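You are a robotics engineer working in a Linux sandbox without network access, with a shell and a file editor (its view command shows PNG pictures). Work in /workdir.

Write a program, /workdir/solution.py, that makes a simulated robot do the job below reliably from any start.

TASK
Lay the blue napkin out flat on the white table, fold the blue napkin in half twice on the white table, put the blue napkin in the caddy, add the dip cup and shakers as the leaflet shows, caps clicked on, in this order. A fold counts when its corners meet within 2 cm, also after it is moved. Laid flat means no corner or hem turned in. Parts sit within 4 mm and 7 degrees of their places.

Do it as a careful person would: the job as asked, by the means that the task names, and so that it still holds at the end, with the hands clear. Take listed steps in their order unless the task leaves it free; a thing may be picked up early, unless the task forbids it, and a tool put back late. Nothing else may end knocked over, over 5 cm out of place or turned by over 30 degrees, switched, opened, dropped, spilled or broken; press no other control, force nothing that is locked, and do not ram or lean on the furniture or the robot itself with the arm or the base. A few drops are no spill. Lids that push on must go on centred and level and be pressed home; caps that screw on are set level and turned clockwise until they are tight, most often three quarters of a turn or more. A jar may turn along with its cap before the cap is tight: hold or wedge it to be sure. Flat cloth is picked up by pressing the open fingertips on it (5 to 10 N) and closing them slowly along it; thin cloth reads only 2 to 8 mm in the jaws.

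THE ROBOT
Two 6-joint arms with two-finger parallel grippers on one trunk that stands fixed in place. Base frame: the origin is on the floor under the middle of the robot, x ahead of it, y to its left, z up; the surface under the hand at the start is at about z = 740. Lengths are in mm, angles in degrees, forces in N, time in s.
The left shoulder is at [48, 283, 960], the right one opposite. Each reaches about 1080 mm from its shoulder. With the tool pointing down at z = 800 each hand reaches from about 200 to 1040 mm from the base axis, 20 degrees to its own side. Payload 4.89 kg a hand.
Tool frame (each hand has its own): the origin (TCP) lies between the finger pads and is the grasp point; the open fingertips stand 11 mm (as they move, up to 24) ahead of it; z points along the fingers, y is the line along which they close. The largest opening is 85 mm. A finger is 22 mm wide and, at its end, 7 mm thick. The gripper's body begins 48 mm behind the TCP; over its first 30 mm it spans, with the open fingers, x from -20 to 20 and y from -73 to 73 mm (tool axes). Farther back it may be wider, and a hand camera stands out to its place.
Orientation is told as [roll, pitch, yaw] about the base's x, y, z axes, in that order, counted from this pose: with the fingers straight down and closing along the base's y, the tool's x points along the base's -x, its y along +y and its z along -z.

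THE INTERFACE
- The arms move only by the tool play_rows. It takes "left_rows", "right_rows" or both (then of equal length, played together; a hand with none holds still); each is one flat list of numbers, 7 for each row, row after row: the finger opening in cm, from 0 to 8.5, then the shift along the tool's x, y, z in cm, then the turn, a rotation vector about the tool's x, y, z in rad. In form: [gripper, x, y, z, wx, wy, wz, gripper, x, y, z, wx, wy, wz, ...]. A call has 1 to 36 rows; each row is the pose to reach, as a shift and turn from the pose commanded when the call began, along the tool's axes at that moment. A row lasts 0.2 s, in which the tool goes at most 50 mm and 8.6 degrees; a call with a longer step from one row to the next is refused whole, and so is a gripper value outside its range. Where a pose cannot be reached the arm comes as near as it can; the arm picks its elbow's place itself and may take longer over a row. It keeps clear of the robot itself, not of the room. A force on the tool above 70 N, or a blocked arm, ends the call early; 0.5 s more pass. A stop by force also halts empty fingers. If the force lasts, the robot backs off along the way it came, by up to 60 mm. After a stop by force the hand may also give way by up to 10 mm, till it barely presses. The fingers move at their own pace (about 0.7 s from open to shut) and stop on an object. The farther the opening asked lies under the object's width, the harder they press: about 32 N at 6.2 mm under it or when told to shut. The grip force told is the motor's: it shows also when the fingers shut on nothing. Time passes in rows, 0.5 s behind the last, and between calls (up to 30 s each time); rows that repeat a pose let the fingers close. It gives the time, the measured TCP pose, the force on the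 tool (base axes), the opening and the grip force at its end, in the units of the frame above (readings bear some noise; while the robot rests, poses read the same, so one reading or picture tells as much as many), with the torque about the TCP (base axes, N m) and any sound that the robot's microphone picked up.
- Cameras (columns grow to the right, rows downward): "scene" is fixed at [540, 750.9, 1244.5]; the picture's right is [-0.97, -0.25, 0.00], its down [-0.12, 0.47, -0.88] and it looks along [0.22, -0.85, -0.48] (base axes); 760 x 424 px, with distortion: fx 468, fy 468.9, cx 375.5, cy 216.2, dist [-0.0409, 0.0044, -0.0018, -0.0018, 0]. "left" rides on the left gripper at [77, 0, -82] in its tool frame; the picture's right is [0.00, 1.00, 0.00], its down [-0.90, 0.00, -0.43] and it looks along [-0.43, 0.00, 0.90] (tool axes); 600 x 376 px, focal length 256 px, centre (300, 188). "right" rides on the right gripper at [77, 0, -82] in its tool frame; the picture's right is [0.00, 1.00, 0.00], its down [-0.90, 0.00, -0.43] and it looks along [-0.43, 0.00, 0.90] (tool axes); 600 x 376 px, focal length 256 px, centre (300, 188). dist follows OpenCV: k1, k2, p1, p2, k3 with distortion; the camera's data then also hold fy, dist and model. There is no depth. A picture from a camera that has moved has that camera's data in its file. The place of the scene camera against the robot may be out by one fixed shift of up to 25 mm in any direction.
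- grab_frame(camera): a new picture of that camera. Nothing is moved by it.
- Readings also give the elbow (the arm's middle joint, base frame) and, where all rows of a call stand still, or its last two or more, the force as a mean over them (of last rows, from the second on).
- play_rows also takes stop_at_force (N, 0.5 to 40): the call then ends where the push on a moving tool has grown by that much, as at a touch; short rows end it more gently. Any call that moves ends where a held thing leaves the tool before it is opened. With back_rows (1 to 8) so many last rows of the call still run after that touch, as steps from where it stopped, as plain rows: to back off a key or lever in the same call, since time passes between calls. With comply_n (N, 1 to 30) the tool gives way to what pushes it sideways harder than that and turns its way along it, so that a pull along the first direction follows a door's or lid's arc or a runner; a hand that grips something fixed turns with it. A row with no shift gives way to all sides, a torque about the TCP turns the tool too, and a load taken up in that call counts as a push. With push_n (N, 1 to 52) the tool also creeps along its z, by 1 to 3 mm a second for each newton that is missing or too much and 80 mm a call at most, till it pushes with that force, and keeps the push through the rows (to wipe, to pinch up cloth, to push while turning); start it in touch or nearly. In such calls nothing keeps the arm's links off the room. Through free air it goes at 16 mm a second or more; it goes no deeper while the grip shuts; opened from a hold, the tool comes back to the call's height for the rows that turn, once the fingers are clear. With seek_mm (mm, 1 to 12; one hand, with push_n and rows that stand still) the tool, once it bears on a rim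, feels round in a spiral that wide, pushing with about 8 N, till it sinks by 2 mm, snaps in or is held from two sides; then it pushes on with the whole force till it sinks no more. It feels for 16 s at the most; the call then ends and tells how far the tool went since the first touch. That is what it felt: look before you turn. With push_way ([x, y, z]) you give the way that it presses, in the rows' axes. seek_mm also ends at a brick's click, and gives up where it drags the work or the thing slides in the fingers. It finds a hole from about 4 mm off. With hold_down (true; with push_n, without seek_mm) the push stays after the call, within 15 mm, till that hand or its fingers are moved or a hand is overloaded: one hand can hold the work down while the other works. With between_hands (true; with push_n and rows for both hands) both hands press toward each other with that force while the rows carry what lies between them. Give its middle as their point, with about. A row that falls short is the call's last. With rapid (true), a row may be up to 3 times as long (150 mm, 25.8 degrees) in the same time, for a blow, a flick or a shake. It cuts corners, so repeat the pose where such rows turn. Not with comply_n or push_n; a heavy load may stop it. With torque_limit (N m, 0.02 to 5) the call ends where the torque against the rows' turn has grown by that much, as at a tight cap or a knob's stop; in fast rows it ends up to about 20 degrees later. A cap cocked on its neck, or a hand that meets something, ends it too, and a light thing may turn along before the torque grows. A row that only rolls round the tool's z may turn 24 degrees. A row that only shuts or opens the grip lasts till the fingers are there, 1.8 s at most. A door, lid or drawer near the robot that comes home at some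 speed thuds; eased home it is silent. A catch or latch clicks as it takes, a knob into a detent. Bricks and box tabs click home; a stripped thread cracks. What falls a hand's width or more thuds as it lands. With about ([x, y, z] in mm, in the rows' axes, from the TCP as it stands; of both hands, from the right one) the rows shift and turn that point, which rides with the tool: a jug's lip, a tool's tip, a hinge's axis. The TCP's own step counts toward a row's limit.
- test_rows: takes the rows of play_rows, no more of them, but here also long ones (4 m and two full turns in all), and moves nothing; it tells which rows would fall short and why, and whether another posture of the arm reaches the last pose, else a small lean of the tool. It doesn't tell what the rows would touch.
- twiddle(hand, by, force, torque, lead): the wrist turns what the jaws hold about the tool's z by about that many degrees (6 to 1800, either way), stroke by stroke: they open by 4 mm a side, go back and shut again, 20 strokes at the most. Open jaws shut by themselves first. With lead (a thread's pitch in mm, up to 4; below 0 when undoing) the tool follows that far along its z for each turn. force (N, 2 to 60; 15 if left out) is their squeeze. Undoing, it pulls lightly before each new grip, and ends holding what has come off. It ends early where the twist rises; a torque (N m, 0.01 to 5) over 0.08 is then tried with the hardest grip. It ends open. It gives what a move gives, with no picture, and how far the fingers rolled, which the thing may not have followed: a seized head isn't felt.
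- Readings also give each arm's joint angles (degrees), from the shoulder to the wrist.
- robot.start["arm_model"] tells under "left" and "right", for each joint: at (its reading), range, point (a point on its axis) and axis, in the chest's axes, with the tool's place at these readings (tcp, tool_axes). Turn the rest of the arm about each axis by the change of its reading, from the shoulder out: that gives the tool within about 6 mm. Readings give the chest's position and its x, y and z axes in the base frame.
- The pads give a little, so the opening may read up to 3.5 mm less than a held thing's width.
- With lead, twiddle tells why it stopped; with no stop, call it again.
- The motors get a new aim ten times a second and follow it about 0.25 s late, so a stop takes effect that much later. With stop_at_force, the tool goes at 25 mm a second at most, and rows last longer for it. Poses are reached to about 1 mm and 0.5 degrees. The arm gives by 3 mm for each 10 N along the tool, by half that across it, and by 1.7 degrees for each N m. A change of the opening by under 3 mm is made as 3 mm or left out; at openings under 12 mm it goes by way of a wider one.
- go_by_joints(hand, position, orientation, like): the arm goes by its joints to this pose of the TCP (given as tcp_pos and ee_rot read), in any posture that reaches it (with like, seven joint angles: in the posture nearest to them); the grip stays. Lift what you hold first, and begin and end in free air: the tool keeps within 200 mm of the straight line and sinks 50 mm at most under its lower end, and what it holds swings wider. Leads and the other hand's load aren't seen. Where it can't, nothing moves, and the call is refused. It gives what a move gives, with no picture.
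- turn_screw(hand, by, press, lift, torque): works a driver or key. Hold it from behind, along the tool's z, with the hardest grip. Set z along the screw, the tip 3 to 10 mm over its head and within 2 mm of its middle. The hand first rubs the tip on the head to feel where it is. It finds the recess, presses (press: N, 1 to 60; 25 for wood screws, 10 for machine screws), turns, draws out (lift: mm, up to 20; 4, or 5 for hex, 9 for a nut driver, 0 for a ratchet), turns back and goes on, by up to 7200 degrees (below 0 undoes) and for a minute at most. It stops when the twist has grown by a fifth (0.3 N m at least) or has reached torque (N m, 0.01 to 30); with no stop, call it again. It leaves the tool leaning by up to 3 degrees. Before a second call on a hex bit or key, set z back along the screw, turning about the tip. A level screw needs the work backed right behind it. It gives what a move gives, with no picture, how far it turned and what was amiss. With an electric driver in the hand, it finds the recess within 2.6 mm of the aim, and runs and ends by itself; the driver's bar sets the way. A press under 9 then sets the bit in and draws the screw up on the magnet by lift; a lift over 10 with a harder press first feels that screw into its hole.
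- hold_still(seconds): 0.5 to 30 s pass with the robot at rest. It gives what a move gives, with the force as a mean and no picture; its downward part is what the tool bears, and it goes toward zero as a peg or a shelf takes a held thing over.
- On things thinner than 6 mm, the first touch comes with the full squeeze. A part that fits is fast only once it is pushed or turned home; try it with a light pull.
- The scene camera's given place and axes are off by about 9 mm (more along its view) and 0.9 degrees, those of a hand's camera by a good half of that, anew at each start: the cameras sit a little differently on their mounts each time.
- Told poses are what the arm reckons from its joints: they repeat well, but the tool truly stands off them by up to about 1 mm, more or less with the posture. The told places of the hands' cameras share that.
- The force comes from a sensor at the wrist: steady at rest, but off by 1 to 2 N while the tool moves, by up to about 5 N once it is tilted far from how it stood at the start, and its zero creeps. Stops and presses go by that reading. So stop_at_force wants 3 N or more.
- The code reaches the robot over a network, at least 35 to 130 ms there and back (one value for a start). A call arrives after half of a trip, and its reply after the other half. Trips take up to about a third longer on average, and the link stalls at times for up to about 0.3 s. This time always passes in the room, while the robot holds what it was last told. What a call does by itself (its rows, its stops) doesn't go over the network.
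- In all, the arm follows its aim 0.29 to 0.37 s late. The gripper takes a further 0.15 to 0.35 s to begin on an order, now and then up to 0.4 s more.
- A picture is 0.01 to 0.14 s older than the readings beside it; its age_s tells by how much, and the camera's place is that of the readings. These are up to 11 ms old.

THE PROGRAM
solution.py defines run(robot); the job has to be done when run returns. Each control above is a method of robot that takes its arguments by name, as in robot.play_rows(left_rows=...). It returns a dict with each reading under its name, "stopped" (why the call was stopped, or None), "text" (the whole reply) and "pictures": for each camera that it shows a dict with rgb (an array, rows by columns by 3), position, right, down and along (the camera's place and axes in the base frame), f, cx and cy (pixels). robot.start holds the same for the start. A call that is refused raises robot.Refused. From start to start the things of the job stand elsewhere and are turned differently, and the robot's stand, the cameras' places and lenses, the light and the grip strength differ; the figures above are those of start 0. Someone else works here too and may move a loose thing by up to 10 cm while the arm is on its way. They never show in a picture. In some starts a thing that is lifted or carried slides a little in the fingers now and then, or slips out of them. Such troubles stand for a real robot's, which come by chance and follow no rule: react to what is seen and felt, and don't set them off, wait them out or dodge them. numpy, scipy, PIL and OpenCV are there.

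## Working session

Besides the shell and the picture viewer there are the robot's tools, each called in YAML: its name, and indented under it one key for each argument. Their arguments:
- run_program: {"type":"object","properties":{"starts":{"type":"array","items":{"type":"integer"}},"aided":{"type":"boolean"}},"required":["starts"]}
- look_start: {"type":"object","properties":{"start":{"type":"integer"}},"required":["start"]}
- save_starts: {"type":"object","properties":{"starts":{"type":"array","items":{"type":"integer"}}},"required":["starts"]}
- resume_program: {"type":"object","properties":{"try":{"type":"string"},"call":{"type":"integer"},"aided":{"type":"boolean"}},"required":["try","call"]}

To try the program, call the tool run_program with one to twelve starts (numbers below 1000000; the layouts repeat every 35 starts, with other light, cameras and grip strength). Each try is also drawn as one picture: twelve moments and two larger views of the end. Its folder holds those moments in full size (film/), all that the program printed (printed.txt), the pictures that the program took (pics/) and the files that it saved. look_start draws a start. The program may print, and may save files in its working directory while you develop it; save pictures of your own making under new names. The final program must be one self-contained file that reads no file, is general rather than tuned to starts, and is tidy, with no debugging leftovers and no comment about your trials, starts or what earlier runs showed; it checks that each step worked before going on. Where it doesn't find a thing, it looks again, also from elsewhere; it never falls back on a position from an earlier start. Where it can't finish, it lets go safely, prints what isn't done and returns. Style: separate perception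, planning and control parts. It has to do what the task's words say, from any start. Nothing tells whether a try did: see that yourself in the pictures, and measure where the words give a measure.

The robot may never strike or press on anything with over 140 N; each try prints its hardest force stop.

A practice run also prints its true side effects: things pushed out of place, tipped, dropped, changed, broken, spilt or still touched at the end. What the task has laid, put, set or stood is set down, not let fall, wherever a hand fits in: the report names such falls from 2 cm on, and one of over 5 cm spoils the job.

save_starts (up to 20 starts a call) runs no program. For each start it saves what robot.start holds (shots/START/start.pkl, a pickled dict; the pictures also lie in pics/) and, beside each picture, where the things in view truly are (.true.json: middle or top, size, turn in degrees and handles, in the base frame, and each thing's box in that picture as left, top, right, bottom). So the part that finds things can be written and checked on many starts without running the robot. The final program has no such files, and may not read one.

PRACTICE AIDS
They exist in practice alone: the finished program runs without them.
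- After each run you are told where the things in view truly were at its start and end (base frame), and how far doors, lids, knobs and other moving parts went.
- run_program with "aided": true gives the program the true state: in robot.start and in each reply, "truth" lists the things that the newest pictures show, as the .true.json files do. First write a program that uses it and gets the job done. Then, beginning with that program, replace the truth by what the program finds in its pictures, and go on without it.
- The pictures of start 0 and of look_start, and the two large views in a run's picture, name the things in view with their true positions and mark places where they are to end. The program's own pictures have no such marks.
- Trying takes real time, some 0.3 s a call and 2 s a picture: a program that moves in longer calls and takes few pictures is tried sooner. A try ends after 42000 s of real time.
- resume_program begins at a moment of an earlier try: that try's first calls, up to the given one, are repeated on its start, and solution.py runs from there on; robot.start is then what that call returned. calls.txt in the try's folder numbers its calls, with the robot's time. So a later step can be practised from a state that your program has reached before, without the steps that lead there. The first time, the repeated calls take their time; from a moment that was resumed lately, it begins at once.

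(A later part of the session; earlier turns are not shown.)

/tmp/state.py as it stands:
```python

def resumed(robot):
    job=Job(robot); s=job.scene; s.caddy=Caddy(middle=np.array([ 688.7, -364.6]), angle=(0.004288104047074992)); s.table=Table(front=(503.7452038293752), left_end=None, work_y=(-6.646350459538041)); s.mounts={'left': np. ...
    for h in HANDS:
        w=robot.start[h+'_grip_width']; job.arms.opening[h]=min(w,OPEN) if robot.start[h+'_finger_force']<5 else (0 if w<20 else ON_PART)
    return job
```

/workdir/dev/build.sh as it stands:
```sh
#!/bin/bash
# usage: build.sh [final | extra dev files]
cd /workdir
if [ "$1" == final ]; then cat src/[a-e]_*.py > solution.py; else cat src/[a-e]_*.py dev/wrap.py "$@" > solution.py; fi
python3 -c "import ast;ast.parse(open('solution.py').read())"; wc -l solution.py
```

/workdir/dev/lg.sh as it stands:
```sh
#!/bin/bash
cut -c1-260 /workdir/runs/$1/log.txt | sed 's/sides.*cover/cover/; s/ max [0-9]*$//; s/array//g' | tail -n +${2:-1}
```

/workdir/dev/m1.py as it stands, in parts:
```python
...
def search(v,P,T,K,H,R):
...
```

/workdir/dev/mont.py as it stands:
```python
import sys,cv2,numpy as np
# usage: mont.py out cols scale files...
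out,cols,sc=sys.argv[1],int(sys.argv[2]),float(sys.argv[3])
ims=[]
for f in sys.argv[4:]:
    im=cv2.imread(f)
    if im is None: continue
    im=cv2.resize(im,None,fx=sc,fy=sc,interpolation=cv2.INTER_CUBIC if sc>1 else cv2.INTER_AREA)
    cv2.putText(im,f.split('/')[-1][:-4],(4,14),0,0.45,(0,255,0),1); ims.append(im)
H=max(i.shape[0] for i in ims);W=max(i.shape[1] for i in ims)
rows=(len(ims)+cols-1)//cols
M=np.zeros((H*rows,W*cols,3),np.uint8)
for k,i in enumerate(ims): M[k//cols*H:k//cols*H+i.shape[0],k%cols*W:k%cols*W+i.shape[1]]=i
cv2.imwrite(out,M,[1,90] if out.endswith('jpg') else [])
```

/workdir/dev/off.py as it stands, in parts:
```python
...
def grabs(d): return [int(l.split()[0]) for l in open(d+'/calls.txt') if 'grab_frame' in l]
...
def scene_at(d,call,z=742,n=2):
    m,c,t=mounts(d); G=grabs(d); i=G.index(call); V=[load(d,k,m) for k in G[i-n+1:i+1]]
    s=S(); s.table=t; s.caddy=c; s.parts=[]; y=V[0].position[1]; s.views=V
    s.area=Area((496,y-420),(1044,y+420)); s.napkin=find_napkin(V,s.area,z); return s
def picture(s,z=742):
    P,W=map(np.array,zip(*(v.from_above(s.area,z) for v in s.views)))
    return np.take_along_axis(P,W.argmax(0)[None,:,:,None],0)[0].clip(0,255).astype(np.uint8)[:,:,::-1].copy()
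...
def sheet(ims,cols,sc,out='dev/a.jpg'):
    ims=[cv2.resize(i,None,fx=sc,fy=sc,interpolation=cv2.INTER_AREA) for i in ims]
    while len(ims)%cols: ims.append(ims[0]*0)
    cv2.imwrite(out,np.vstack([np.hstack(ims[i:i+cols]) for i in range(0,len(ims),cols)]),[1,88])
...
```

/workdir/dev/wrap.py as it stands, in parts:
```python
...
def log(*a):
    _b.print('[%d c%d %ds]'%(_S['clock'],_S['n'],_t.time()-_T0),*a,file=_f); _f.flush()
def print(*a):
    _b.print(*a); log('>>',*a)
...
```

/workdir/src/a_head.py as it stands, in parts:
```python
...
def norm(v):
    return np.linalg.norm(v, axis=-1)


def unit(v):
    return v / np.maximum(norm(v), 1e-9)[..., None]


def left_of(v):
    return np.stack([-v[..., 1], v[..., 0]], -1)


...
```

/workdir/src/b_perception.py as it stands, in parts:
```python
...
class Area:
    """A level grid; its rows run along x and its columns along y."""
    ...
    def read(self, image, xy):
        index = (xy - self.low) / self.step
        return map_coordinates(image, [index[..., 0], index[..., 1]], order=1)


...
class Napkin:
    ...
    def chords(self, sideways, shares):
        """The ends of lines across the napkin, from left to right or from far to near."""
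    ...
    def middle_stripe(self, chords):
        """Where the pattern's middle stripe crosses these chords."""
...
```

```bash
cd /workdir && cat > dev/cor.py <<'EOF'
import re,glob,sys,numpy as np
for d in sorted(sum((glob.glob('/workdir/runs/%s_start*'%p) for p in sys.argv[1:]),[])):
    L=open(d+'/log.txt').read().split('\n'); st={}; out=''
    for i,(a,b) in enumerate(zip(L,L[1:])):
        m=re.search('(fold_first|fold_second|lay_in_tray)$',a); t=re.search(r'top (\d+) K (.*?) near',b)
        if not(m and t): continue
        K=np.array(eval(t.group(2)),float); k=m.group(1); mid=np.array(re.search(r'napkin \[(.*?)\]',b).group(1).split(),float)
        if k=='fold_first':
            if out: print(out)
            side=-np.sign(K[:,1].mean()-mid[1]); o=np.argsort(K[:,0])
            near=sorted(o[:2],key=lambda j:K[j,2]); far=sorted(o[2:],key=lambda j:K[j,2])
            # bottom corners are neighbours in the list
            if (near[0]-far[0])%2==0: 
                if K[near[1],2]-K[near[0],2]<K[far[1],2]-K[far[0],2]: near=near[::-1]
                else: far=far[::-1]
            f=lambda v:'(%3d,%3d)'%(v[0],-side*v[1])
            out='%s %-5s top-bot n%s f%s'%(d.split('/')[-1].replace('start',''),b.split()[1],f(K[near[1]]-K[near[0]]),f(K[far[1]]-K[far[0]]))
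            order=[far[1],far[0],near[0],near[1]]
        else:
            Q=K[order]-K[order[3]]; D=np.linalg.norm(K[:,None]-K[None],axis=-1).max()
            out+=' | %s<%d>'%(k[0]=='f' and 'F2' or 'T',D)+(''.join(f(q) for q in Q[:3])+' z'+''.join(' %d'%(z-740) for z in K[order,2]) if D<60 else '')
    if out: print(out)
EOF
echo "corners rel. to topmost: bottom-most, 2nd, 3rd  (x ahead, y outward of open side)"; python3 dev/cor.py 026 031 033
```

```text
corners rel. to topmost: bottom-most, 2nd, 3rd  (x ahead, y outward of open side)
026_105 c165  top-bot n(-16, -5) f(-32,  1) | F2<35>( 19,-16)( -6,-34)( 10, -2) z 2 1 2 3 | T<30>( 16, -6)( -3,-23)( 16,  0) z 9 6 10 19
031_100 c194  top-bot n(-38, 41) f( -8,  6) | F2<192> | T<199>
031_103 c156  top-bot n( -6,  4) f( -3,  6) | F2<23>( 20,  9)(  4,  0)(  4, -2) z 1 1 7 10 | T<14>( -2,-10)(  1, -5)(  3, -2) z 5 6 13 15
031_106 c176  top-bot n( -6,  3) f(-12,  8) | F2<96> | T<97>
031_107 c164  top-bot n( -7,  7) f(-12,  3) | F2<31>( 27, 11)(  5,  3)(  2, -8) z 1 1 2 4 | T<11>(  5, -4)(  8,  6)(  5, -5) z 6 7 8 10
031_108 c157  top-bot n(-19, 18) f( -6, 30) | F2<116> | T<256>
031_110 c180  top-bot n(  0,  0) f( -4,  3) | F2<39>( 14, 11)( 32,-11)( -4,  1) z 3 12 1 11 | T<18>(  0,  1)(-13,-12)(-11, -3) z 6 7 8 13
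031_111 c147  top-bot n(-13, 14) f( -5,  4) | F2<25>( 21, 10)(  4,  5)( 11,-10) z 2 2 2 13 | T<16>(  1, -1)(  3,  8)(  4, -7) z 6 8 8 22
031_114 c197  top-bot n( -3,  1) f( -5,  3) | F2<23>( 18,  6)(  2,  3)(  2,  3) z 1 1 2 15 | T<22>(  3, 10)(  5, 16)(  3,  3) z 6 6 8 21
033_100 c239  top-bot n( -4,  8) f( -8,  5) | F2<22>( 18,  6)(  1, -1)(  1, -8) z 1 1 2 5 | T<22>( -3, -7)(-14,-10)(-13,-17) z 6 14 13 6
033_101 c195  top-bot n( -3, 10) f( -3,  1) | F2<184>
033_102 c191  top-bot n(  2,  3) f( -3,  3) | F2<136>
033_104 c370  top-bot n(-17, 19) f( -7,  1) | F2<111>
033_108 c263  top-bot n( -1,-19) f( -4,-31) | F2<31>(  0, -3)(  1, 28)(  3, 24) z 1 1 5 7 | T<34>( -1,-15)( -6, 19)( -1, 15) z 6 6 8 12
033_108 c552  top-bot n(  2, 11) f( -1, -6) | F2<82>
033_112 c168  top-bot n(-21,-21) f(-17,  0) | F2<41>( 13, -7)( -3,-13)( 23, 18) z 1 1 10 8 | T<179>
033_112 c324  top-bot n(-21,-15) f(-17,-12) | F2<31>( 10, -5)(-16,-14)( 10,  2) z 1 1 10 8 | T<171>
033_112 c484  top-bot n(-11, 19) f( -4, -1) | F2<50>( 28,  8)(-16,-16)(  9, -1) z 6 3 1 8 | T<166>
033_112 c601  top-bot n(  8, -3) f(  2,  7) | F2<99>
033_115 c144  top-bot n( -1,-24) f( -6,-29) | F2<32>(  3, -1)(  4, 31)(  4, 26) z 1 1 2 4 | T<39>( -1,-11)(  1, 28)(  2, 25) z 6 6 7 9
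033_116 c225  top-bot n(  4, 22) f(  3, 11) | F2<30>(-12,-10)(-10,-14)(-17,-24) z 1 1 4 11
033_117 c255  top-bot n(  2,-29) f( 27,  5) | F2<36>(  3,  3)( 18,  9)(  6, 35) z 1 10 8 14 | T<32>( -1,  7)( 10, 10)(  1, 32) z 6 16 16 20
033_118 c182  top-bot n(  4,  6) f(  1, 21) | F2<14>( 14,  4)( 11,  1)(  2, -3) z 2 2 2 3 | T<7>(  4, -1)(  1, -3)( -2, -5) z 7 8 8 9
033_120 c677  top-bot n( -4,  3) f(-21, -9) | F2<100>
033_120 c897  top-bot n(-10, 20) f( -2,-10) | F2<21>( 14,  4)(  5, -1)( 15,-15) z 5 6 3 8 | T<22>(  0,-11)(  0, -6)( 13,-18) z 10 12 8 12
033_121 c163  top-bot n(  4, -1) f(  1,  4) | F2<115>
```

```bash
cd /workdir && cat dev/res.sh; cat dev/i3.py; cat dev/ed.py; sed -n 150,175p runs/031_start103/calls.txt | cut -c1-150; tail -5 runs/032_*/log.txt | cut -c1-250
```

```text
#!/bin/bash
# usage: res.sh run_folder experiment.py : builds a solution that resumes with that run's calibration
cd /workdir
python3 - "$1" > /tmp/state.py <<'P'
import sys,re
L=open('runs/'+sys.argv[1]+'/log.txt').read().split('\n')
l=[l for l in L if 'calibrate' in l][0].split('calibrate ')[1].replace('np.float64','').replace('array','np.array')
c,rest=l.split(' Table('); t,m=rest.split(' {',1)
le=[l for l in L if 'see_parts' in l][0].split()[5]
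print('''
def resumed(robot):
    job=Job(robot); s=job.scene; s.caddy=%s; s.table=Table(%s; s.mounts={%s; s.table.left_end=%s
    for h in HANDS:
        w=robot.start[h+'_grip_width']; job.arms.opening[h]=min(w,OPEN) if robot.start[h+'_finger_force']<5 else (0 if w<20 else ON_PART)
    return job
'''%(c,t,m,le))
P
dev/build.sh /tmp/state.py "${@:2}"
def shot(job,name,cams=('left','right','scene')):
    for c in cams:
        p=job.arms.robot.grab_frame(camera=c)['pictures'][c]; cv2.imwrite('x_%s_%s.jpg'%(name,c),p['rgb'][:,:,::-1])
    log(name,_nt())
def custom(robot):
    job=resumed(robot); s=job.scene; c=job.cloth; table=s.table; arms=job.arms
    s.see_napkin()
    c.pinch(plan_second_fold(s.napkin,1)); shot(job,'0',('left','right'))
    here = {hand: arms.pose(hand) for hand in HANDS}
    arms.move({hand: [here[hand].but(z=945)] for hand in HANDS}, step=35); shot(job,'1')
    way = [(-34, 945), (-44, 850), (-4, 810), (76, 795), (196, 780), (236, 772)]
    sp=vec(0, norm(here["left"].xy - here["right"].xy) + 2); yw={hand: -90.0 * SIDE[hand] for hand in HANDS}
    c.sweep([(table.spot(x, -20), z) for x, z in way],sp,yw, step=35); shot(job,'2',('right','scene'))
    arms.set_opening(HANDS,40); shot(job,'3',('right',))
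    c.let_go(HANDS); arms.rest()
    n=s.see_napkin()
    p=job.scene.look('right',viewing_pose(n.middle+(20,-70),200,65,90)); cv2.imwrite('x_4.jpg',p.rgb.clip(0,255).astype(np.uint8)[:,:,::-1]); log(_nt())
import sys
def sub(f,a,b,n=1):
    p='/workdir/'+f; s=open(p).read()
    assert s.count(a)>=1,(f,a[:60])
    assert n!=1 or s.count(a)==1,('many',f,a[:60])
    open(p,'w').write(s.replace(a,b))
def between(f,a,b,new):
    p='/workdir/'+f; s=open(p).read(); i=s.index(a); j=s.index(b,i+1) if b else len(s)
    open(p,'w').write(s[:i]+new+s[j:])
A,B,C,D,J='src/a_head.py','src/b_perception.py','src/c_planning.py','src/d_control.py','src/e_job.py'
150 309.9 s play_rows
151 311.2 s play_rows
152 314.3 s play_rows
153 316.6 s play_rows
154 316.7 s grab_frame
155 318.8 s play_rows
156 318.9 s grab_frame
157 323.9 s play_rows
158 327.6 s play_rows
159 328.9 s play_rows
160 335.4 s play_rows
161 336.6 s play_rows
162 339.1 s play_rows
163 344.2 s play_rows
164 346.1 s play_rows
165 347.4 s play_rows
166 350.9 s play_rows
167 354.6 s play_rows
168 354.6 s grab_frame
169 356.7 s play_rows
170 356.8 s grab_frame
171 361.8 s play_rows
172 364.5 s play_rows
173 364.5 s grab_frame
174 368.4 s play_rows
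175 369.7 s play_rows
[345 c18 726s] 2 TRUE open 0.24 top 767 K [[593, -101, 741], [592, -98, 747], [588, -102, 750], [607, -109, 741]] near [7, 6, 6, 16] max 22
[347 c20 734s] 3 TRUE open 0.26 top 761 K [[593, -101, 741], [592, -98, 748], [589, -101, 751], [607, -109, 741]] near [8, 5, 5, 16] max 22
[358 c27 751s] napkin [667.7 -18.1] size [167.3 175.8] ang 2 sides [164.1 163.2 161.  168. ] cover 0.247 TRUE open 0.26 top 761 K [[593, -101, 741], [592, -98, 748], [589, -101, 751], [607, -109, 741]] near [8, 5, 5, 16] max 22
[368 c30 758s] TRUE open 0.26 top 761 K [[593, -101, 741], [592, -98, 748], [589, -101, 751], [607, -109, 741]] near [8, 5, 5, 16] max 22
[368 c30 758s] END TRUE open 0.26 top 761 K [[593, -101, 741], [592, -98, 748], [589, -101, 751], [607, -109, 741]] near [8, 5, 5, 16] max 22
```

```bash
cd /workdir && cut -c1-250 runs/032_*/log.txt | head -6; ls runs/032_*/ | tr '\n' ' '; cd runs/032_* && python3 /workdir/dev/mont.py /workdir/dev/a.jpg 3 1 x_0_right.jpg x_0_left.jpg x_1_right.jpg x_2_right.jpg x_3_right.jpg x_4.jpg
```

```text
[323 c4 613s] napkin [682.2 -18.8] size [340.1 168.1] ang -0 sides [334.  159.  334.1 166. ] cover 0.497 TRUE open 0.50 top 755 K [[851, -94, 742], [521, -95, 745], [515, -99, 749], [848, -100, 753]] near [13, 8, 8, 13] max 336
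[338 c9 667s] pinch ('left', array([683.8,  54.8]), -90, 2.5) ('right', array([680.7, -91.7]), 90, 1.9)
[338 c11 669s] 0 TRUE open 0.44 top 773 K [[833, -94, 741], [536, -91, 746], [532, -95, 748], [824, -100, 756]] near [18, 6, 6, 18] max 301
[340 c15 686s] 1 TRUE open 0.07 top 937 K [[686, -91, 766], [668, -80, 771], [667, -92, 770], [712, -97, 782]] near [19, 12, 12, 31] max 48
[345 c18 726s] 2 TRUE open 0.24 top 767 K [[593, -101, 741], [592, -98, 747], [588, -102, 750], [607, -109, 741]] near [7, 6, 6, 16] max 22
[347 c20 734s] 3 TRUE open 0.26 top 761 K [[593, -101, 741], [592, -98, 748], [589, -101, 751], [607, -109, 741]] near [8, 5, 5, 16] max 22
calls.txt film film.png log.txt nap_004.jpg nap_027.jpg pics printed.txt solution.py x_0_left.jpg x_0_right.jpg x_1_left.jpg x_1_right.jpg x_1_scene.jpg x_2_right.jpg x_2_scene.jpg x_3_right.jpg x_4.jpg 
```

View /workdir/dev/a.jpg

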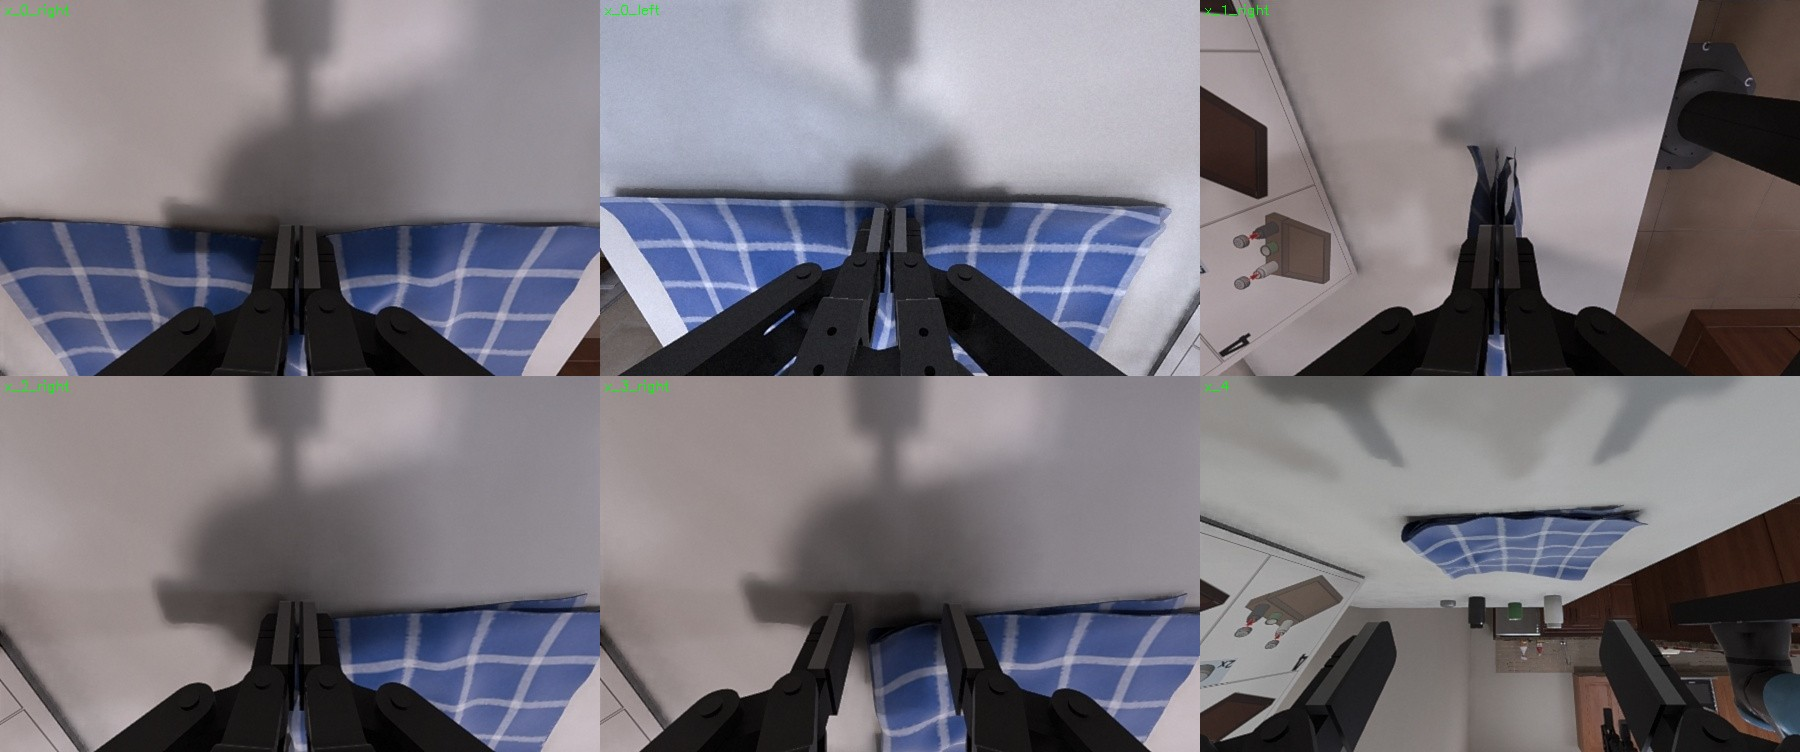

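```bash
cd /workdir && dev/lg.sh 033_start120 | grep -v 'pinpoint\|marks\|wipe' | cut -c1-190 | awk 'NR>8' | tail -42; echo; dev/lg.sh 033_start116 | grep -v 'pinpoint\|marks\|wipe' | cut -c1-190 | grep -B3 -A1 'row 1 ' | head -40
```

```text
[1840 c797 6615s] napkin [727.8  22.2] size [252.5 344.7] ang 7 cover 0.692 TRUE open 0.70 top 762 K [[822, 208, 742], [787, -98, 745], [627, -161, 741], [592, 157, 749]] near [236, 172, 172
[1857 c803 6662s] pinch ('left', ([607.3, 111.5]), -84, 1.7) ('right', ([ 633.8, -108.8]), 96, 2.0)
[1861 c805 6686s] pull_taut 230
[1868 c808 6729s] lay_by_hem
[1878 c813 6739s] napkin [686.2  52. ] size [333.3 333.3] ang -4 cover 0.954 TRUE open 0.96 top 759 K [[532, 231, 744], [529, -86, 747], [832, -121, 756], [833, 177, 759]] near [306, 305, 29
[1899 c823 6777s] napkin [676.6  55.8] size [330.4 333.4] ang -2 cover 0.944 TRUE open 0.95 top 759 K [[516, 229, 742], [526, -87, 747], [826, -113, 756], [819, 184, 759]] near [307, 301, 29
[1923 c833 6834s] napkin [734.4  93.2] size [334.4 335.9] ang -7 cover 0.965 TRUE open 0.97 top 760 K [[590, 281, 743], [569, -37, 747], [875, -90, 752], [877, 205, 760]] near [297, 311, 295
[1945 c843 6868s] napkin [677.1 105.4] size [332.9 333.9] ang -1 cover 0.953 TRUE open 0.96 top 760 K [[514, 277, 742], [527, -39, 747], [837, -62, 752], [807, 230, 760]] near [297, 311, 294
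[1968 c853 6914s] napkin [712.8 137.5] size [334.4 335.8] ang -0 cover 0.974 TRUE open 0.98 top 764 K [[547, 308, 743], [554, -16, 755], [872, -29, 752], [855, 277, 764]] near [310, 318, 307
[1989 c863 6950s] napkin [680.7 140. ] size [334.9 333.9] ang -0 cover 0.970 TRUE open 0.99 top 764 K [[513, 307, 743], [524, -16, 755], [844, -24, 752], [824, 282, 764]] near [313, 320, 307
[2012 c873 6996s] napkin [688.6 146.6] size [334.8 336. ] ang -0 cover 0.977 TRUE open 0.98 top 756 K [[520, 314, 743], [530, -11, 756], [850, -19, 752], [852, 311, 742]] near [325, 320, 320
[2033 c883 7041s] napkin [681.1 146.1] size [335.8 334. ] ang -0 cover 0.979 TRUE open 0.99 top 756 K [[513, 314, 743], [522, -11, 756], [844, -18, 752], [846, 310, 742]] near [325, 322, 322
[2047 c888 7080s] pinch ('right', ([528.7, 147.5]), 0, 2.0) ('left', ([833.1, 149.4]), 0, 2.0)
[2055 c892 7129s] fold_first
[2063 c897 7136s] napkin [682.8  46.1] size [334.4 169. ] ang -2 cover 0.478 TRUE open 0.49 top 760 K [[522, 136, 741], [532, 116, 741], [851, 123, 741], [849, 113, 751]] near [22, 22, 14, 1
[2082 c902 7241s] pinch ('left', ([681.4, 123.1]), -92, 3.2) ('right', ([680.2, -26.5]), 88, 2.3)
[2091 c906 7310s] fold_second
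[2100 c911 7319s] napkin [645.4  22.1] size [165.2 167.2] ang -0 cover 0.239 TRUE open 0.25 top 755 K [[564, 106, 748], [579, 91, 743], [569, 105, 746], [578, 110, 745]] near [5, 17, 5, 10]
[2107 c914 7326s] see_caddy [ 688.7 -315.3] -0.16
[2116 c918 7375s] pinch ('right', ([710.8,  21.4]), 90, 4.3)
[2128 c922 7470s] lay_in_tray
[2131 c924 7473s] napkin [ 654.5 -316.3] size [170. 170.] ang 0 cover 0.249 TRUE open 0.26 top 759 K [[571, -232, 752], [584, -250, 748], [571, -238, 752], [571, -243, 750]] near [6, 15, 5, 
[2135 c928 7478s] napkin [ 653.5 -316.8] size [166. 173.] ang 0 cover 0.246 TRUE open 0.26 top 759 K [[571, -232, 752], [584, -250, 748], [571, -238, 752], [571, -243, 750]] near [6, 15, 5, 
[2145 c932 7489s] >> trying again: the right hand pinched no cloth
[2151 c935 7499s] recover
[2155 c939 7504s] napkin [ 651.8 -318.1] size [167.7 170.9] ang 2 cover 0.245 TRUE open 0.25 top 760 K [[568, -240, 752], [584, -250, 748], [571, -238, 752], [571, -243, 749]] near [4, 15, 4
[2166 c943 7526s] >> trying again: the right hand pinched no cloth
[2172 c946 7544s] recover
[2176 c950 7549s] napkin [ 652.1 -317.3] size [166.8 173. ] ang 2 cover 0.245 TRUE open 0.25 top 760 K [[566, -246, 760], [585, -250, 748], [571, -238, 752], [571, -243, 749]] near [12, 16, 
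[2187 c954 7560s] >> trying again: the right hand pinched no cloth
[2192 c957 7568s] recover
[2192 c957 7568s] >> CYCLE 3 tries were not enough for the napkin folded in the caddy
[2192 c957 7568s] recover
[2196 c961 7573s] napkin [ 651.7 -317. ] size [167.8 173.7] ang 2 cover 0.245 TRUE open 0.25 top 760 K [[567, -245, 760], [585, -250, 748], [571, -238, 752], [571, -243, 749]] near [11, 16, 
[2208 c965 7586s] >> trying again: the right hand pinched no cloth
[2213 c968 7604s] recover
[2217 c972 7609s] napkin [ 651.9 -317.3] size [167.4 173. ] ang 2 cover 0.246 TRUE open 0.25 top 760 K [[567, -245, 757], [585, -250, 748], [571, -238, 752], [571, -243, 749]] near [9, 16, 6
[2229 c976 7624s] >> trying again: the right hand pinched no cloth
[2234 c979 7665s] recover
[2259 c997 7695s] >> CYCLE the napkin was not found on the table
[2263 c998 7698s] recover
[2263 c998 7698s] END TRUE open 0.32 top 40 K [[646, -220, 1], [616, -353, 16], [411, -459, 11], [441, -400, 1]] near [137, 137, 67, 67]

[190 c100 429s] pull_taut 260
[198 c103 478s] shake_out
[206 c108 485s] napkin [665.7   6.3] size [327.1 281.3] ang -4 cover 0.745 TRUE open 0.76 top 772 K [[810, -140, 741], [838, 112, 748], [542, 78, 741], [500, -122, 742]] near [254, 254, 204,
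[226 c114 549s]    note: play_rows stopped in row 1 (left hand): the held thing left the tool; the commanded pose is now the measured one
[226 c114 549s] >> trying again: stopped in row 1 (left hand): the held thing left the tool; the commanded pose is now the measured one
[239 c120 586s] recover
[245 c124 592s] napkin [673.6   2.6] size [336.4 299.5] ang -5 cover 0.798 TRUE open 0.80 top 764 K [[816, -156, 741], [844, 114, 749], [542, 77, 741], [502, -133, 748]] near [272, 272, 214,
[266 c130 647s]    note: play_rows stopped in row 1 (left hand): the held thing left the tool; the commanded pose is now the measured one
[266 c130 647s] >> trying again: stopped in row 1 (left hand): the held thing left the tool; the commanded pose is now the measured one
[279 c136 694s] recover
[285 c140 699s] napkin [672.1  -5.6] size [338.5 299.5] ang -5 cover 0.805 TRUE open 0.81 top 765 K [[820, -167, 741], [841, 109, 747], [541, 75, 741], [504, -142, 745]] near [277, 277, 220,
[307 c146 768s]    note: play_rows stopped in row 1 (left hand): the held thing left the tool; the commanded pose is now the measured one
[307 c146 768s] >> trying again: stopped in row 1 (left hand): the held thing left the tool; the commanded pose is now the measured one
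[320 c152 797s] recover
--
[543 c234 1293s] fold_second
[553 c239 1303s] napkin [631.7 -26.2] size [164. 176.] ang 0 cover 0.240 TRUE open 0.25 top 765 K [[556, -104, 741], [568, -114, 751], [551, -90, 744], [558, -100, 741]] near [4, 19, 13, 4]
[560 c242 1309s] see_caddy [ 688.4 -365. ] -0.16
[570 c246 1352s]    note: play_rows stopped in row 1 (right hand): the held thing left the tool; the commanded pose is now the measured one
[570 c246 1352s] >> CYCLE stopped in row 1 (right hand): the held thing left the tool; the commanded pose is now the measured one
[577 c249 1360s] recover
```

```bash
cd /workdir && sed -n 970,982p runs/033_start120/calls.txt | cut -c1-200; sed -n 108,116p runs/033_start116/calls.txt | cut -c1-200; grep -n 'note:' runs/033_start1{16,20}/log.txt | cut -c1-200; cat > dev/pic.py <<'EOF'
exec(open('/workdir/dev/off.py').read())
d='runs/'+sys.argv[1]; G=grabs(d); F=sorted(f for f in glob.glob(d+'/pics/*.png') if '/000_' not in f)
print(len(G),len(F),F[:2],F[-2:])
EOF
python3 dev/pic.py 033_start120; ls runs/033_start120/film; python3 dev/mont.py dev/a.jpg 4 0.8 runs/033_start120/nap_9{50,61,72}.jpg runs/033_start116/nap_{108,124,239}.jpg runs/033_start112/nap_{182,195}.jpg
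```

```text
970 2215.6 s grab_frame
971 2217.8 s play_rows
972 2217.8 s grab_frame
973 2221.1 s play_rows
974 2223.5 s play_rows
975 2224.7 s play_rows
976 2229.2 s play_rows
977 2231.0 s play_rows
978 2232.2 s play_rows
979 2234.4 s play_rows
980 2236.7 s play_rows
981 2236.7 s grab_frame
982 2238.8 s play_rows
108 206.7 s grab_frame
109 210.6 s play_rows
110 210.8 s test_rows
111 215.2 s play_rows
112 216.5 s play_rows
113 225.4 s play_rows
114 226.5 s play_rows
115 228.4 s play_rows
116 229.8 s play_rows
runs/033_start116/log.txt:18:[226 c114 549s]    note: play_rows stopped in row 1 (left hand): the held thing left the tool; the commanded pose is now the measured one
runs/033_start116/log.txt:22:[266 c130 647s]    note: play_rows stopped in row 1 (left hand): the held thing left the tool; the commanded pose is now the measured one
runs/033_start116/log.txt:26:[307 c146 768s]    note: play_rows stopped in row 1 (left hand): the held thing left the tool; the commanded pose is now the measured one
runs/033_start116/log.txt:54:[570 c246 1352s]    note: play_rows stopped in row 1 (right hand): the held thing left the tool; the commanded pose is now the measured one
runs/033_start120/log.txt:28:[316 c157 866s]    note: play_rows stopped in row 1 (left hand): the held thing left the tool; the commanded pose is now the measured one
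runs/033_start120/log.txt:100:[913 c409 2827s]    note: play_rows stopped in row 9 (right hand): the held thing left the tool; the commanded pose is now the measured one
199 199 ['runs/033_start120/pics/004_right.png', 'runs/033_start120/pics/006_right.png'] ['runs/033_start120/pics/996_right.png', 'runs/033_start120/pics/998_right.png']
00_0s.png
01_50s.png
02_102s.png
03_213s.png
04_339s.png
05_520s.png
06_726s.png
07_911s.png
08_1126s.png
09_1542s.png
10_1904s.png
11_2263s.png
```

View /workdir/dev/a.jpg

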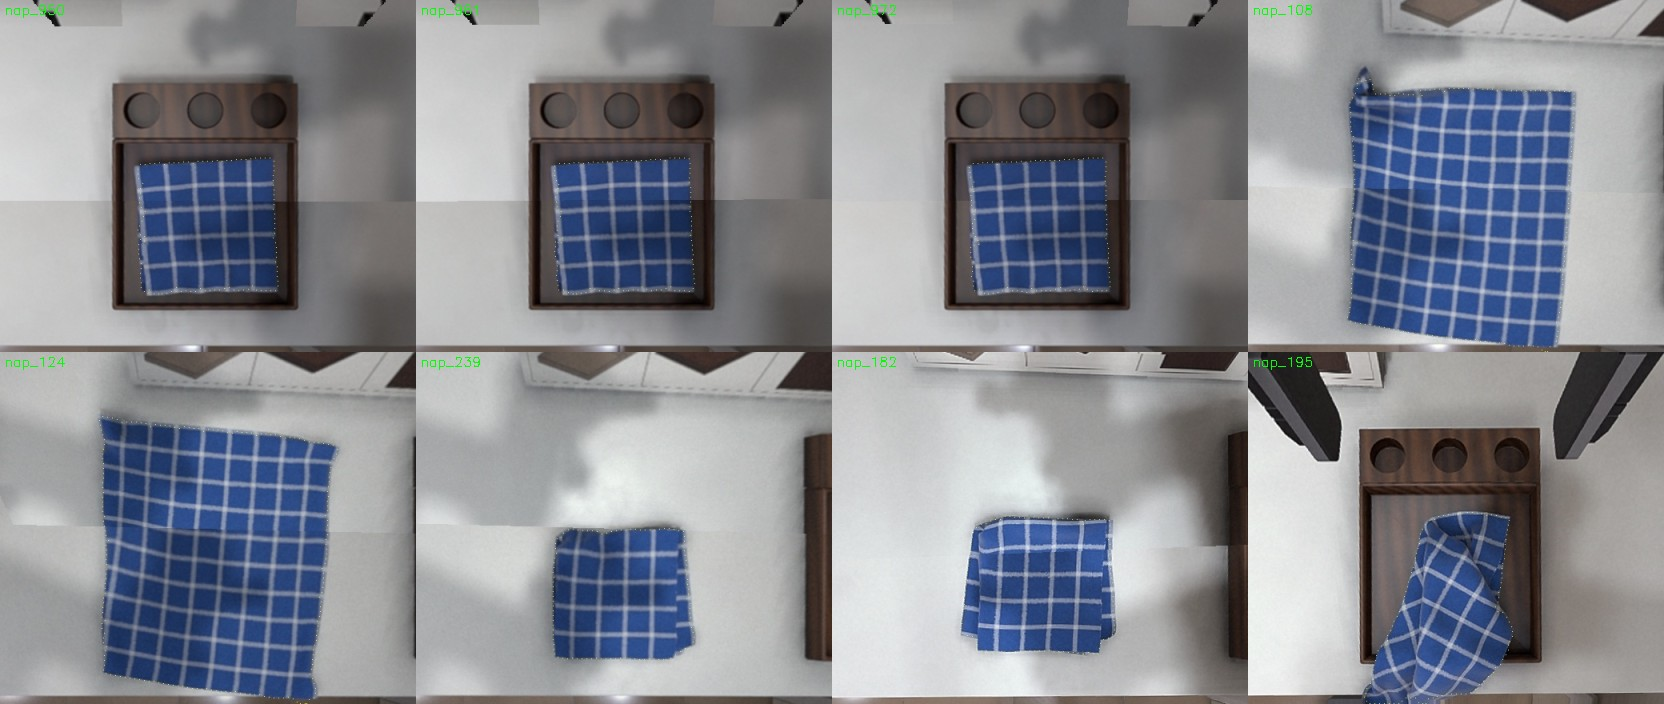

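```bash
cd /workdir && cat > dev/t4.py <<'EOF'
exec(open('/workdir/dev/off.py').read())
ims=[]
for d in sorted(glob.glob('runs/03[13]_*')):
    L=open(d+'/log.txt').read().split('\n')
    for i,l in enumerate(L):
        if l.endswith('fold_first'):
            j=max(k for k in range(i) if ' napkin [' in L[k] and 'TRUE' in L[k]); call=int(L[j].split()[1][1:])
            K=np.array(eval(re.search(r'K (.*?) near',L[j]).group(1)),float)
            s=scene_at(d,call); n=s.napkin
            out=''
            for sideways in (True,False):
                ch=n.chords(sideways,np.linspace(.12,.88,6)); st=n.middle_stripe(ch); u=unit((ch[:,0]-ch[:,1]).mean(0))
                # pitch
                c=ch[2]; steps=np.arange(-150,150); prof=s.area.read(n.light,c.mean(0)+steps[:,None,None]*u+np.arange(-8,9)[:,None]*left_of(u)).mean(1); prof=prof/uniform_filter1d(prof,34)-1
                P=np.arange(31,37,.1); p=P[np.argmax([abs(prof@np.exp(2j*np.pi*steps/q)) for q in P])]
                out+=' | pitch %.1f len %.0f stripe-vis %4.1f vis-true %4.1f'%(p,np.median(norm(ch[:,0]-ch[:,1])),((st-ch.mean(1))@u).mean(),(ch.mean((0,1))-K[:,:2].mean(0))@u)
            print(d[5:].replace('start',''),call,out)
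            if len(ims)<3:
                s.area=Area(n.middle-190,n.middle+190,0.6); ims.append(picture(s)[::-1,::-1])
sheet(ims,3,1)
EOF
sed -i "s|F=sorted(f for f in glob.glob(d+'/pics/\*.png') if '/000_' not in f)|F=sorted((f for f in glob.glob(d+'/pics/*.png') if '/000_' not in f),key=lambda f:int(os.path.basename(f).split('_')[0]))|" dev/off.py; ls runs/033_start120/pics | sed -n '300,306p'; python3 dev/t4.py
```

```text
706_left.png
714_left.json
714_left.png
716_left.json
716_left.png
724_left.json
724_left.png
031_100 180  | pitch 33.3 len 329 stripe-vis  1.5 vis-true  0.5 | pitch 33.3 len 330 stripe-vis  1.4 vis-true -3.7
031_103 142  | pitch 33.2 len 329 stripe-vis -0.9 vis-true -1.0 | pitch 33.5 len 334 stripe-vis -2.1 vis-true -2.3
031_106 162  | pitch 33.0 len 329 stripe-vis -0.6 vis-true -3.1 | pitch 33.6 len 331 stripe-vis -0.2 vis-true -2.0
031_107 150  | pitch 33.4 len 331 stripe-vis  2.6 vis-true  0.8 | pitch 33.4 len 330 stripe-vis  1.7 vis-true  0.8
031_108 143  | pitch 33.1 len 329 stripe-vis -2.1 vis-true -0.7 | pitch 33.6 len 334 stripe-vis -1.5 vis-true -1.8
031_110 166  | pitch 33.3 len 330 stripe-vis  1.2 vis-true  1.4 | pitch 33.5 len 331 stripe-vis -1.0 vis-true -3.0
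031_111 133  | pitch 33.4 len 329 stripe-vis  0.8 vis-true  2.8 | pitch 33.2 len 330 stripe-vis  1.2 vis-true -1.4
031_114 183  | pitch 33.4 len 331 stripe-vis  2.4 vis-true -2.7 | pitch 33.4 len 332 stripe-vis  1.8 vis-true  1.3
033_100 225  | pitch 33.1 len 330 stripe-vis  1.1 vis-true  1.2 | pitch 33.7 len 331 stripe-vis  2.2 vis-true  1.2
033_101 181  | pitch 33.1 len 329 stripe-vis  2.0 vis-true -0.6 | pitch 33.7 len 333 stripe-vis  1.9 vis-true -0.0
033_102 177  | pitch 33.1 len 330 stripe-vis  1.0 vis-true  0.1 | pitch 33.6 len 332 stripe-vis  2.0 vis-true  0.4
033_104 356  | pitch 33.2 len 331 stripe-vis -2.2 vis-true  3.2 | pitch 33.6 len 333 stripe-vis  2.1 vis-true  1.5
033_108 249  | pitch 33.3 len 330 stripe-vis -1.4 vis-true -1.7 | pitch 33.1 len 328 stripe-vis  0.6 vis-true -2.5
033_108 538  | pitch 33.0 len 329 stripe-vis  1.0 vis-true  3.3 | pitch 33.6 len 333 stripe-vis  3.2 vis-true  3.0
033_112 154  | pitch 33.0 len 330 stripe-vis -1.1 vis-true -3.9 | pitch 33.3 len 329 stripe-vis -0.7 vis-true -3.1
033_112 310  | pitch 33.0 len 329 stripe-vis -2.1 vis-true -4.5 | pitch 32.9 len 330 stripe-vis -0.9 vis-true -3.9
033_112 470  | pitch 33.3 len 331 stripe-vis  0.4 vis-true  2.4 | pitch 33.2 len 330 stripe-vis  2.2 vis-true -4.1
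033_112 587  | pitch 32.9 len 329 stripe-vis  1.4 vis-true  0.2 | pitch 33.2 len 330 stripe-vis -0.5 vis-true -2.4
033_115 130  | pitch 33.1 len 329 stripe-vis -2.1 vis-true -1.0 | pitch 33.4 len 332 stripe-vis -1.1 vis-true -1.5
033_116 211  | pitch 33.0 len 329 stripe-vis -1.4 vis-true -1.7 | pitch 33.4 len 328 stripe-vis  0.0 vis-true -3.3
033_117 241  | pitch 33.0 len 328 stripe-vis -1.8 vis-true -2.6 | pitch 33.3 len 328 stripe-vis  2.5 vis-true -1.3
033_118 168  | pitch 32.6 len 328 stripe-vis  2.0 vis-true  2.2 | pitch 33.4 len 332 stripe-vis  2.4 vis-true  1.1
033_120 663  | pitch 33.4 len 331 stripe-vis -2.4 vis-true  0.9 | pitch 33.1 len 327 stripe-vis  2.3 vis-true  1.5
033_120 883  | pitch 33.2 len 330 stripe-vis -1.7 vis-true -3.8 | pitch 33.6 len 331 stripe-vis  1.9 vis-true  0.3
033_121 149  | pitch 33.2 len 328 stripe-vis -0.4 vis-true  1.2 | pitch 32.8 len 330 stripe-vis -1.4 vis-true -3.8
```

View /workdir/dev/a.jpg

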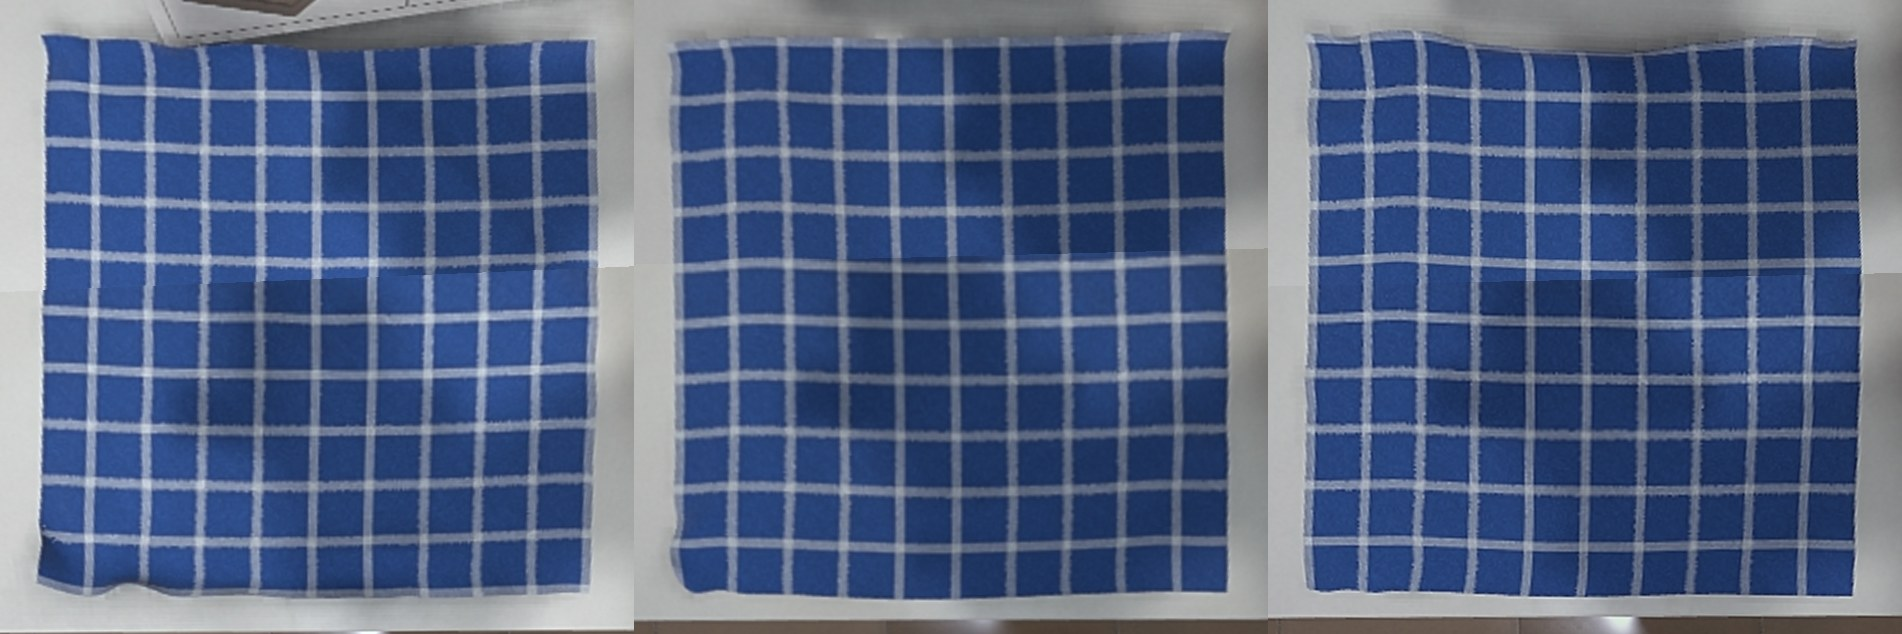

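```bash
cd /workdir && tail -n +12 dev/f10.py; grep -A14 'def spinch' dev/lib.py; for r in 019 020; do echo == $r; grep -v '^[a-z0-9_]* clock' runs/${r}_*/log.txt | cut -c1-210 | head -14; done
```

```text
    K=KK(b); log('spread',max(np.linalg.norm(a-c) for a in K for c in K))
@safe
def run(robot):
    b=Bot(robot); b.truth=robot.start['truth']; tr(b,'start')
    K=KK(b)[:,:2]; n=unit(K[2]-K[1]); u=A(-n[1],n[0]); m=(K[1]+K[2])/2
    b.go2([((m[0],m[1]+250,880),ori(0,0,-90))],[((m[0],m[1]-50,880),ori(0,0,90))])
    R={'left':ori(0,0,yaw_for(n,-90)),'right':ori(0,0,yaw_for(n,90))}
    spinch(b,{'left':(m+u*156,R['left'],u*0),'right':(m-u*4,R['right'],u*14)}); tr(b,'pinched')
    P={h:b.pos(h)[:2] for h in R}
    layfold(b,P,R,n,n*60,'b'); spread(b)
    b.go2([((600,300,950),ori(),85)],[cam_pose((m[0]-60,m[1]+80,950),15)+(85,)]); look(b,'right','c')
def spinch(b,T,w=40,F=7,z0=772,above=60,nclose=6,nwait=4):
    """T: hand -> (xy,R,slide vector)"""
    b.play({h:b.line(h,[((*xy,z0+above),R,w),((*xy,z0+10),R),((*xy,z0),R)]) for h,(xy,R,s) in T.items()})
    a={}
    for h,(xy,R,s) in T.items():
        rows=[]; d=R.T@A(*s,0)/10
        seq=[(w,0)]*nwait+[(w,i/4) for i in(1,2,3,4,4,4)]+[(w*(1-i/nclose),1) for i in range(1,nclose+1)]+[(0,1)]*2
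        for i,(g,k) in enumerate(seq): rows+=[g/10,d[0]*k+0.002*(i%2),d[1]*k,0,0,0,0]
        a[h+'_rows']=[float(x) for x in rows]
    t0=b.last['clock']
    b.upd(b.r.play_rows(**a,push_n=F))
    for h in T: b.grip[h]=0; b.show(h,'pinched in %.1f'%(b.last['clock']-t0))
== 019
start t 117.1 real 3 {'own_corners': [[658.0, -178.0, 744.0], [683.0, 154.0, 741.0], [687.0, 158.0, 741.0], [663.0, -174.0, 741.0]], 'lies_open': 0.5, 'top_z': 753.0}
pinched in 9.5 right t 128.6 p [681.2, -12.6, 765.7] r [0.0, -0.2, -4.3] F [-1.0, 1.3, 8.3] w 4.3 gf 3.6
a pinched t 128.6 real 68 {'own_corners': [[655.0, -160.0, 744.0], [678.0, 135.0, 741.0], [682.0, 141.0, 741.0], [661.0, -161.0, 741.0]], 'lies_open': 0.48, 'top_z': 759.0}
lifted t 130.3 real 80 {'own_corners': [[648.0, -151.0, 745.0], [670.0, 125.0, 741.0], [673.0, 131.0, 741.0], [654.0, -152.0, 741.0]], 'lies_open': 0.46, 'top_z': 791.0}
 right t 130.3 p [680.7, -12.8, 802.4] r [-0.2, 0.1, -4.3] F [-0.2, -0.4, -0.2] w 2.5 gf 29.7
released t 133.2 real 90 {'own_corners': [[650.0, -153.0, 746.0], [673.0, 128.0, 741.0], [676.0, 134.0, 741.0], [656.0, -154.0, 741.0]], 'lies_open': 0.48, 'top_z': 766.0}
== 020
start t 113.7 real 122 {'own_corners': [[523.0, -123.0, 746.0], [527.0, -121.0, 744.0], [859.0, -132.0, 741.0], [850.0, -129.0, 758.0]], 'lies_open': 0.5, 'top_z': 758.0}
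pinched in 11.0 left t 129.8 p [699.1, 29.5, 765.1] r [0.6, -0.1, -91.9] F [0.0, -0.1, 7.6] w 2.5 gf 28.7
pinched in 11.0 right t 129.8 p [693.2, -115.4, 765.9] r [-0.1, -0.2, 88.1] F [-1.9, -0.9, 8.5] w 2.5 gf 28.5
pinched t 129.8 real 241 {'own_corners': [[541.0, -117.0, 746.0], [544.0, -115.0, 744.0], [843.0, -130.0, 741.0], [834.0, -126.0, 759.0]], 'lies_open': 0.45, 'top_z': 767.0}
hang t 133.9 real 276 {'own_corners': [[529.0, -117.0, 770.0], [535.0, -111.0, 769.0], [540.0, -113.0, 774.0], [575.0, -111.0, 778.0]], 'lies_open': 0.07, 'top_z': 935.0}
laid t 136.9 real 304 {'own_corners': [[599.0, -119.0, 747.0], [603.0, -116.0, 744.0], [609.0, -122.0, 745.0], [642.0, -111.0, 741.0]], 'lies_open': 0.24, 'top_z': 769.0}
up t 139.2 real 316 {'own_corners': [[600.0, -119.0, 747.0], [603.0, -116.0, 744.0], [609.0, -122.0, 744.0], [642.0, -111.0, 741.0]], 'lies_open': 0.26, 'top_z': 760.0}
spread 43.174066289845804
```

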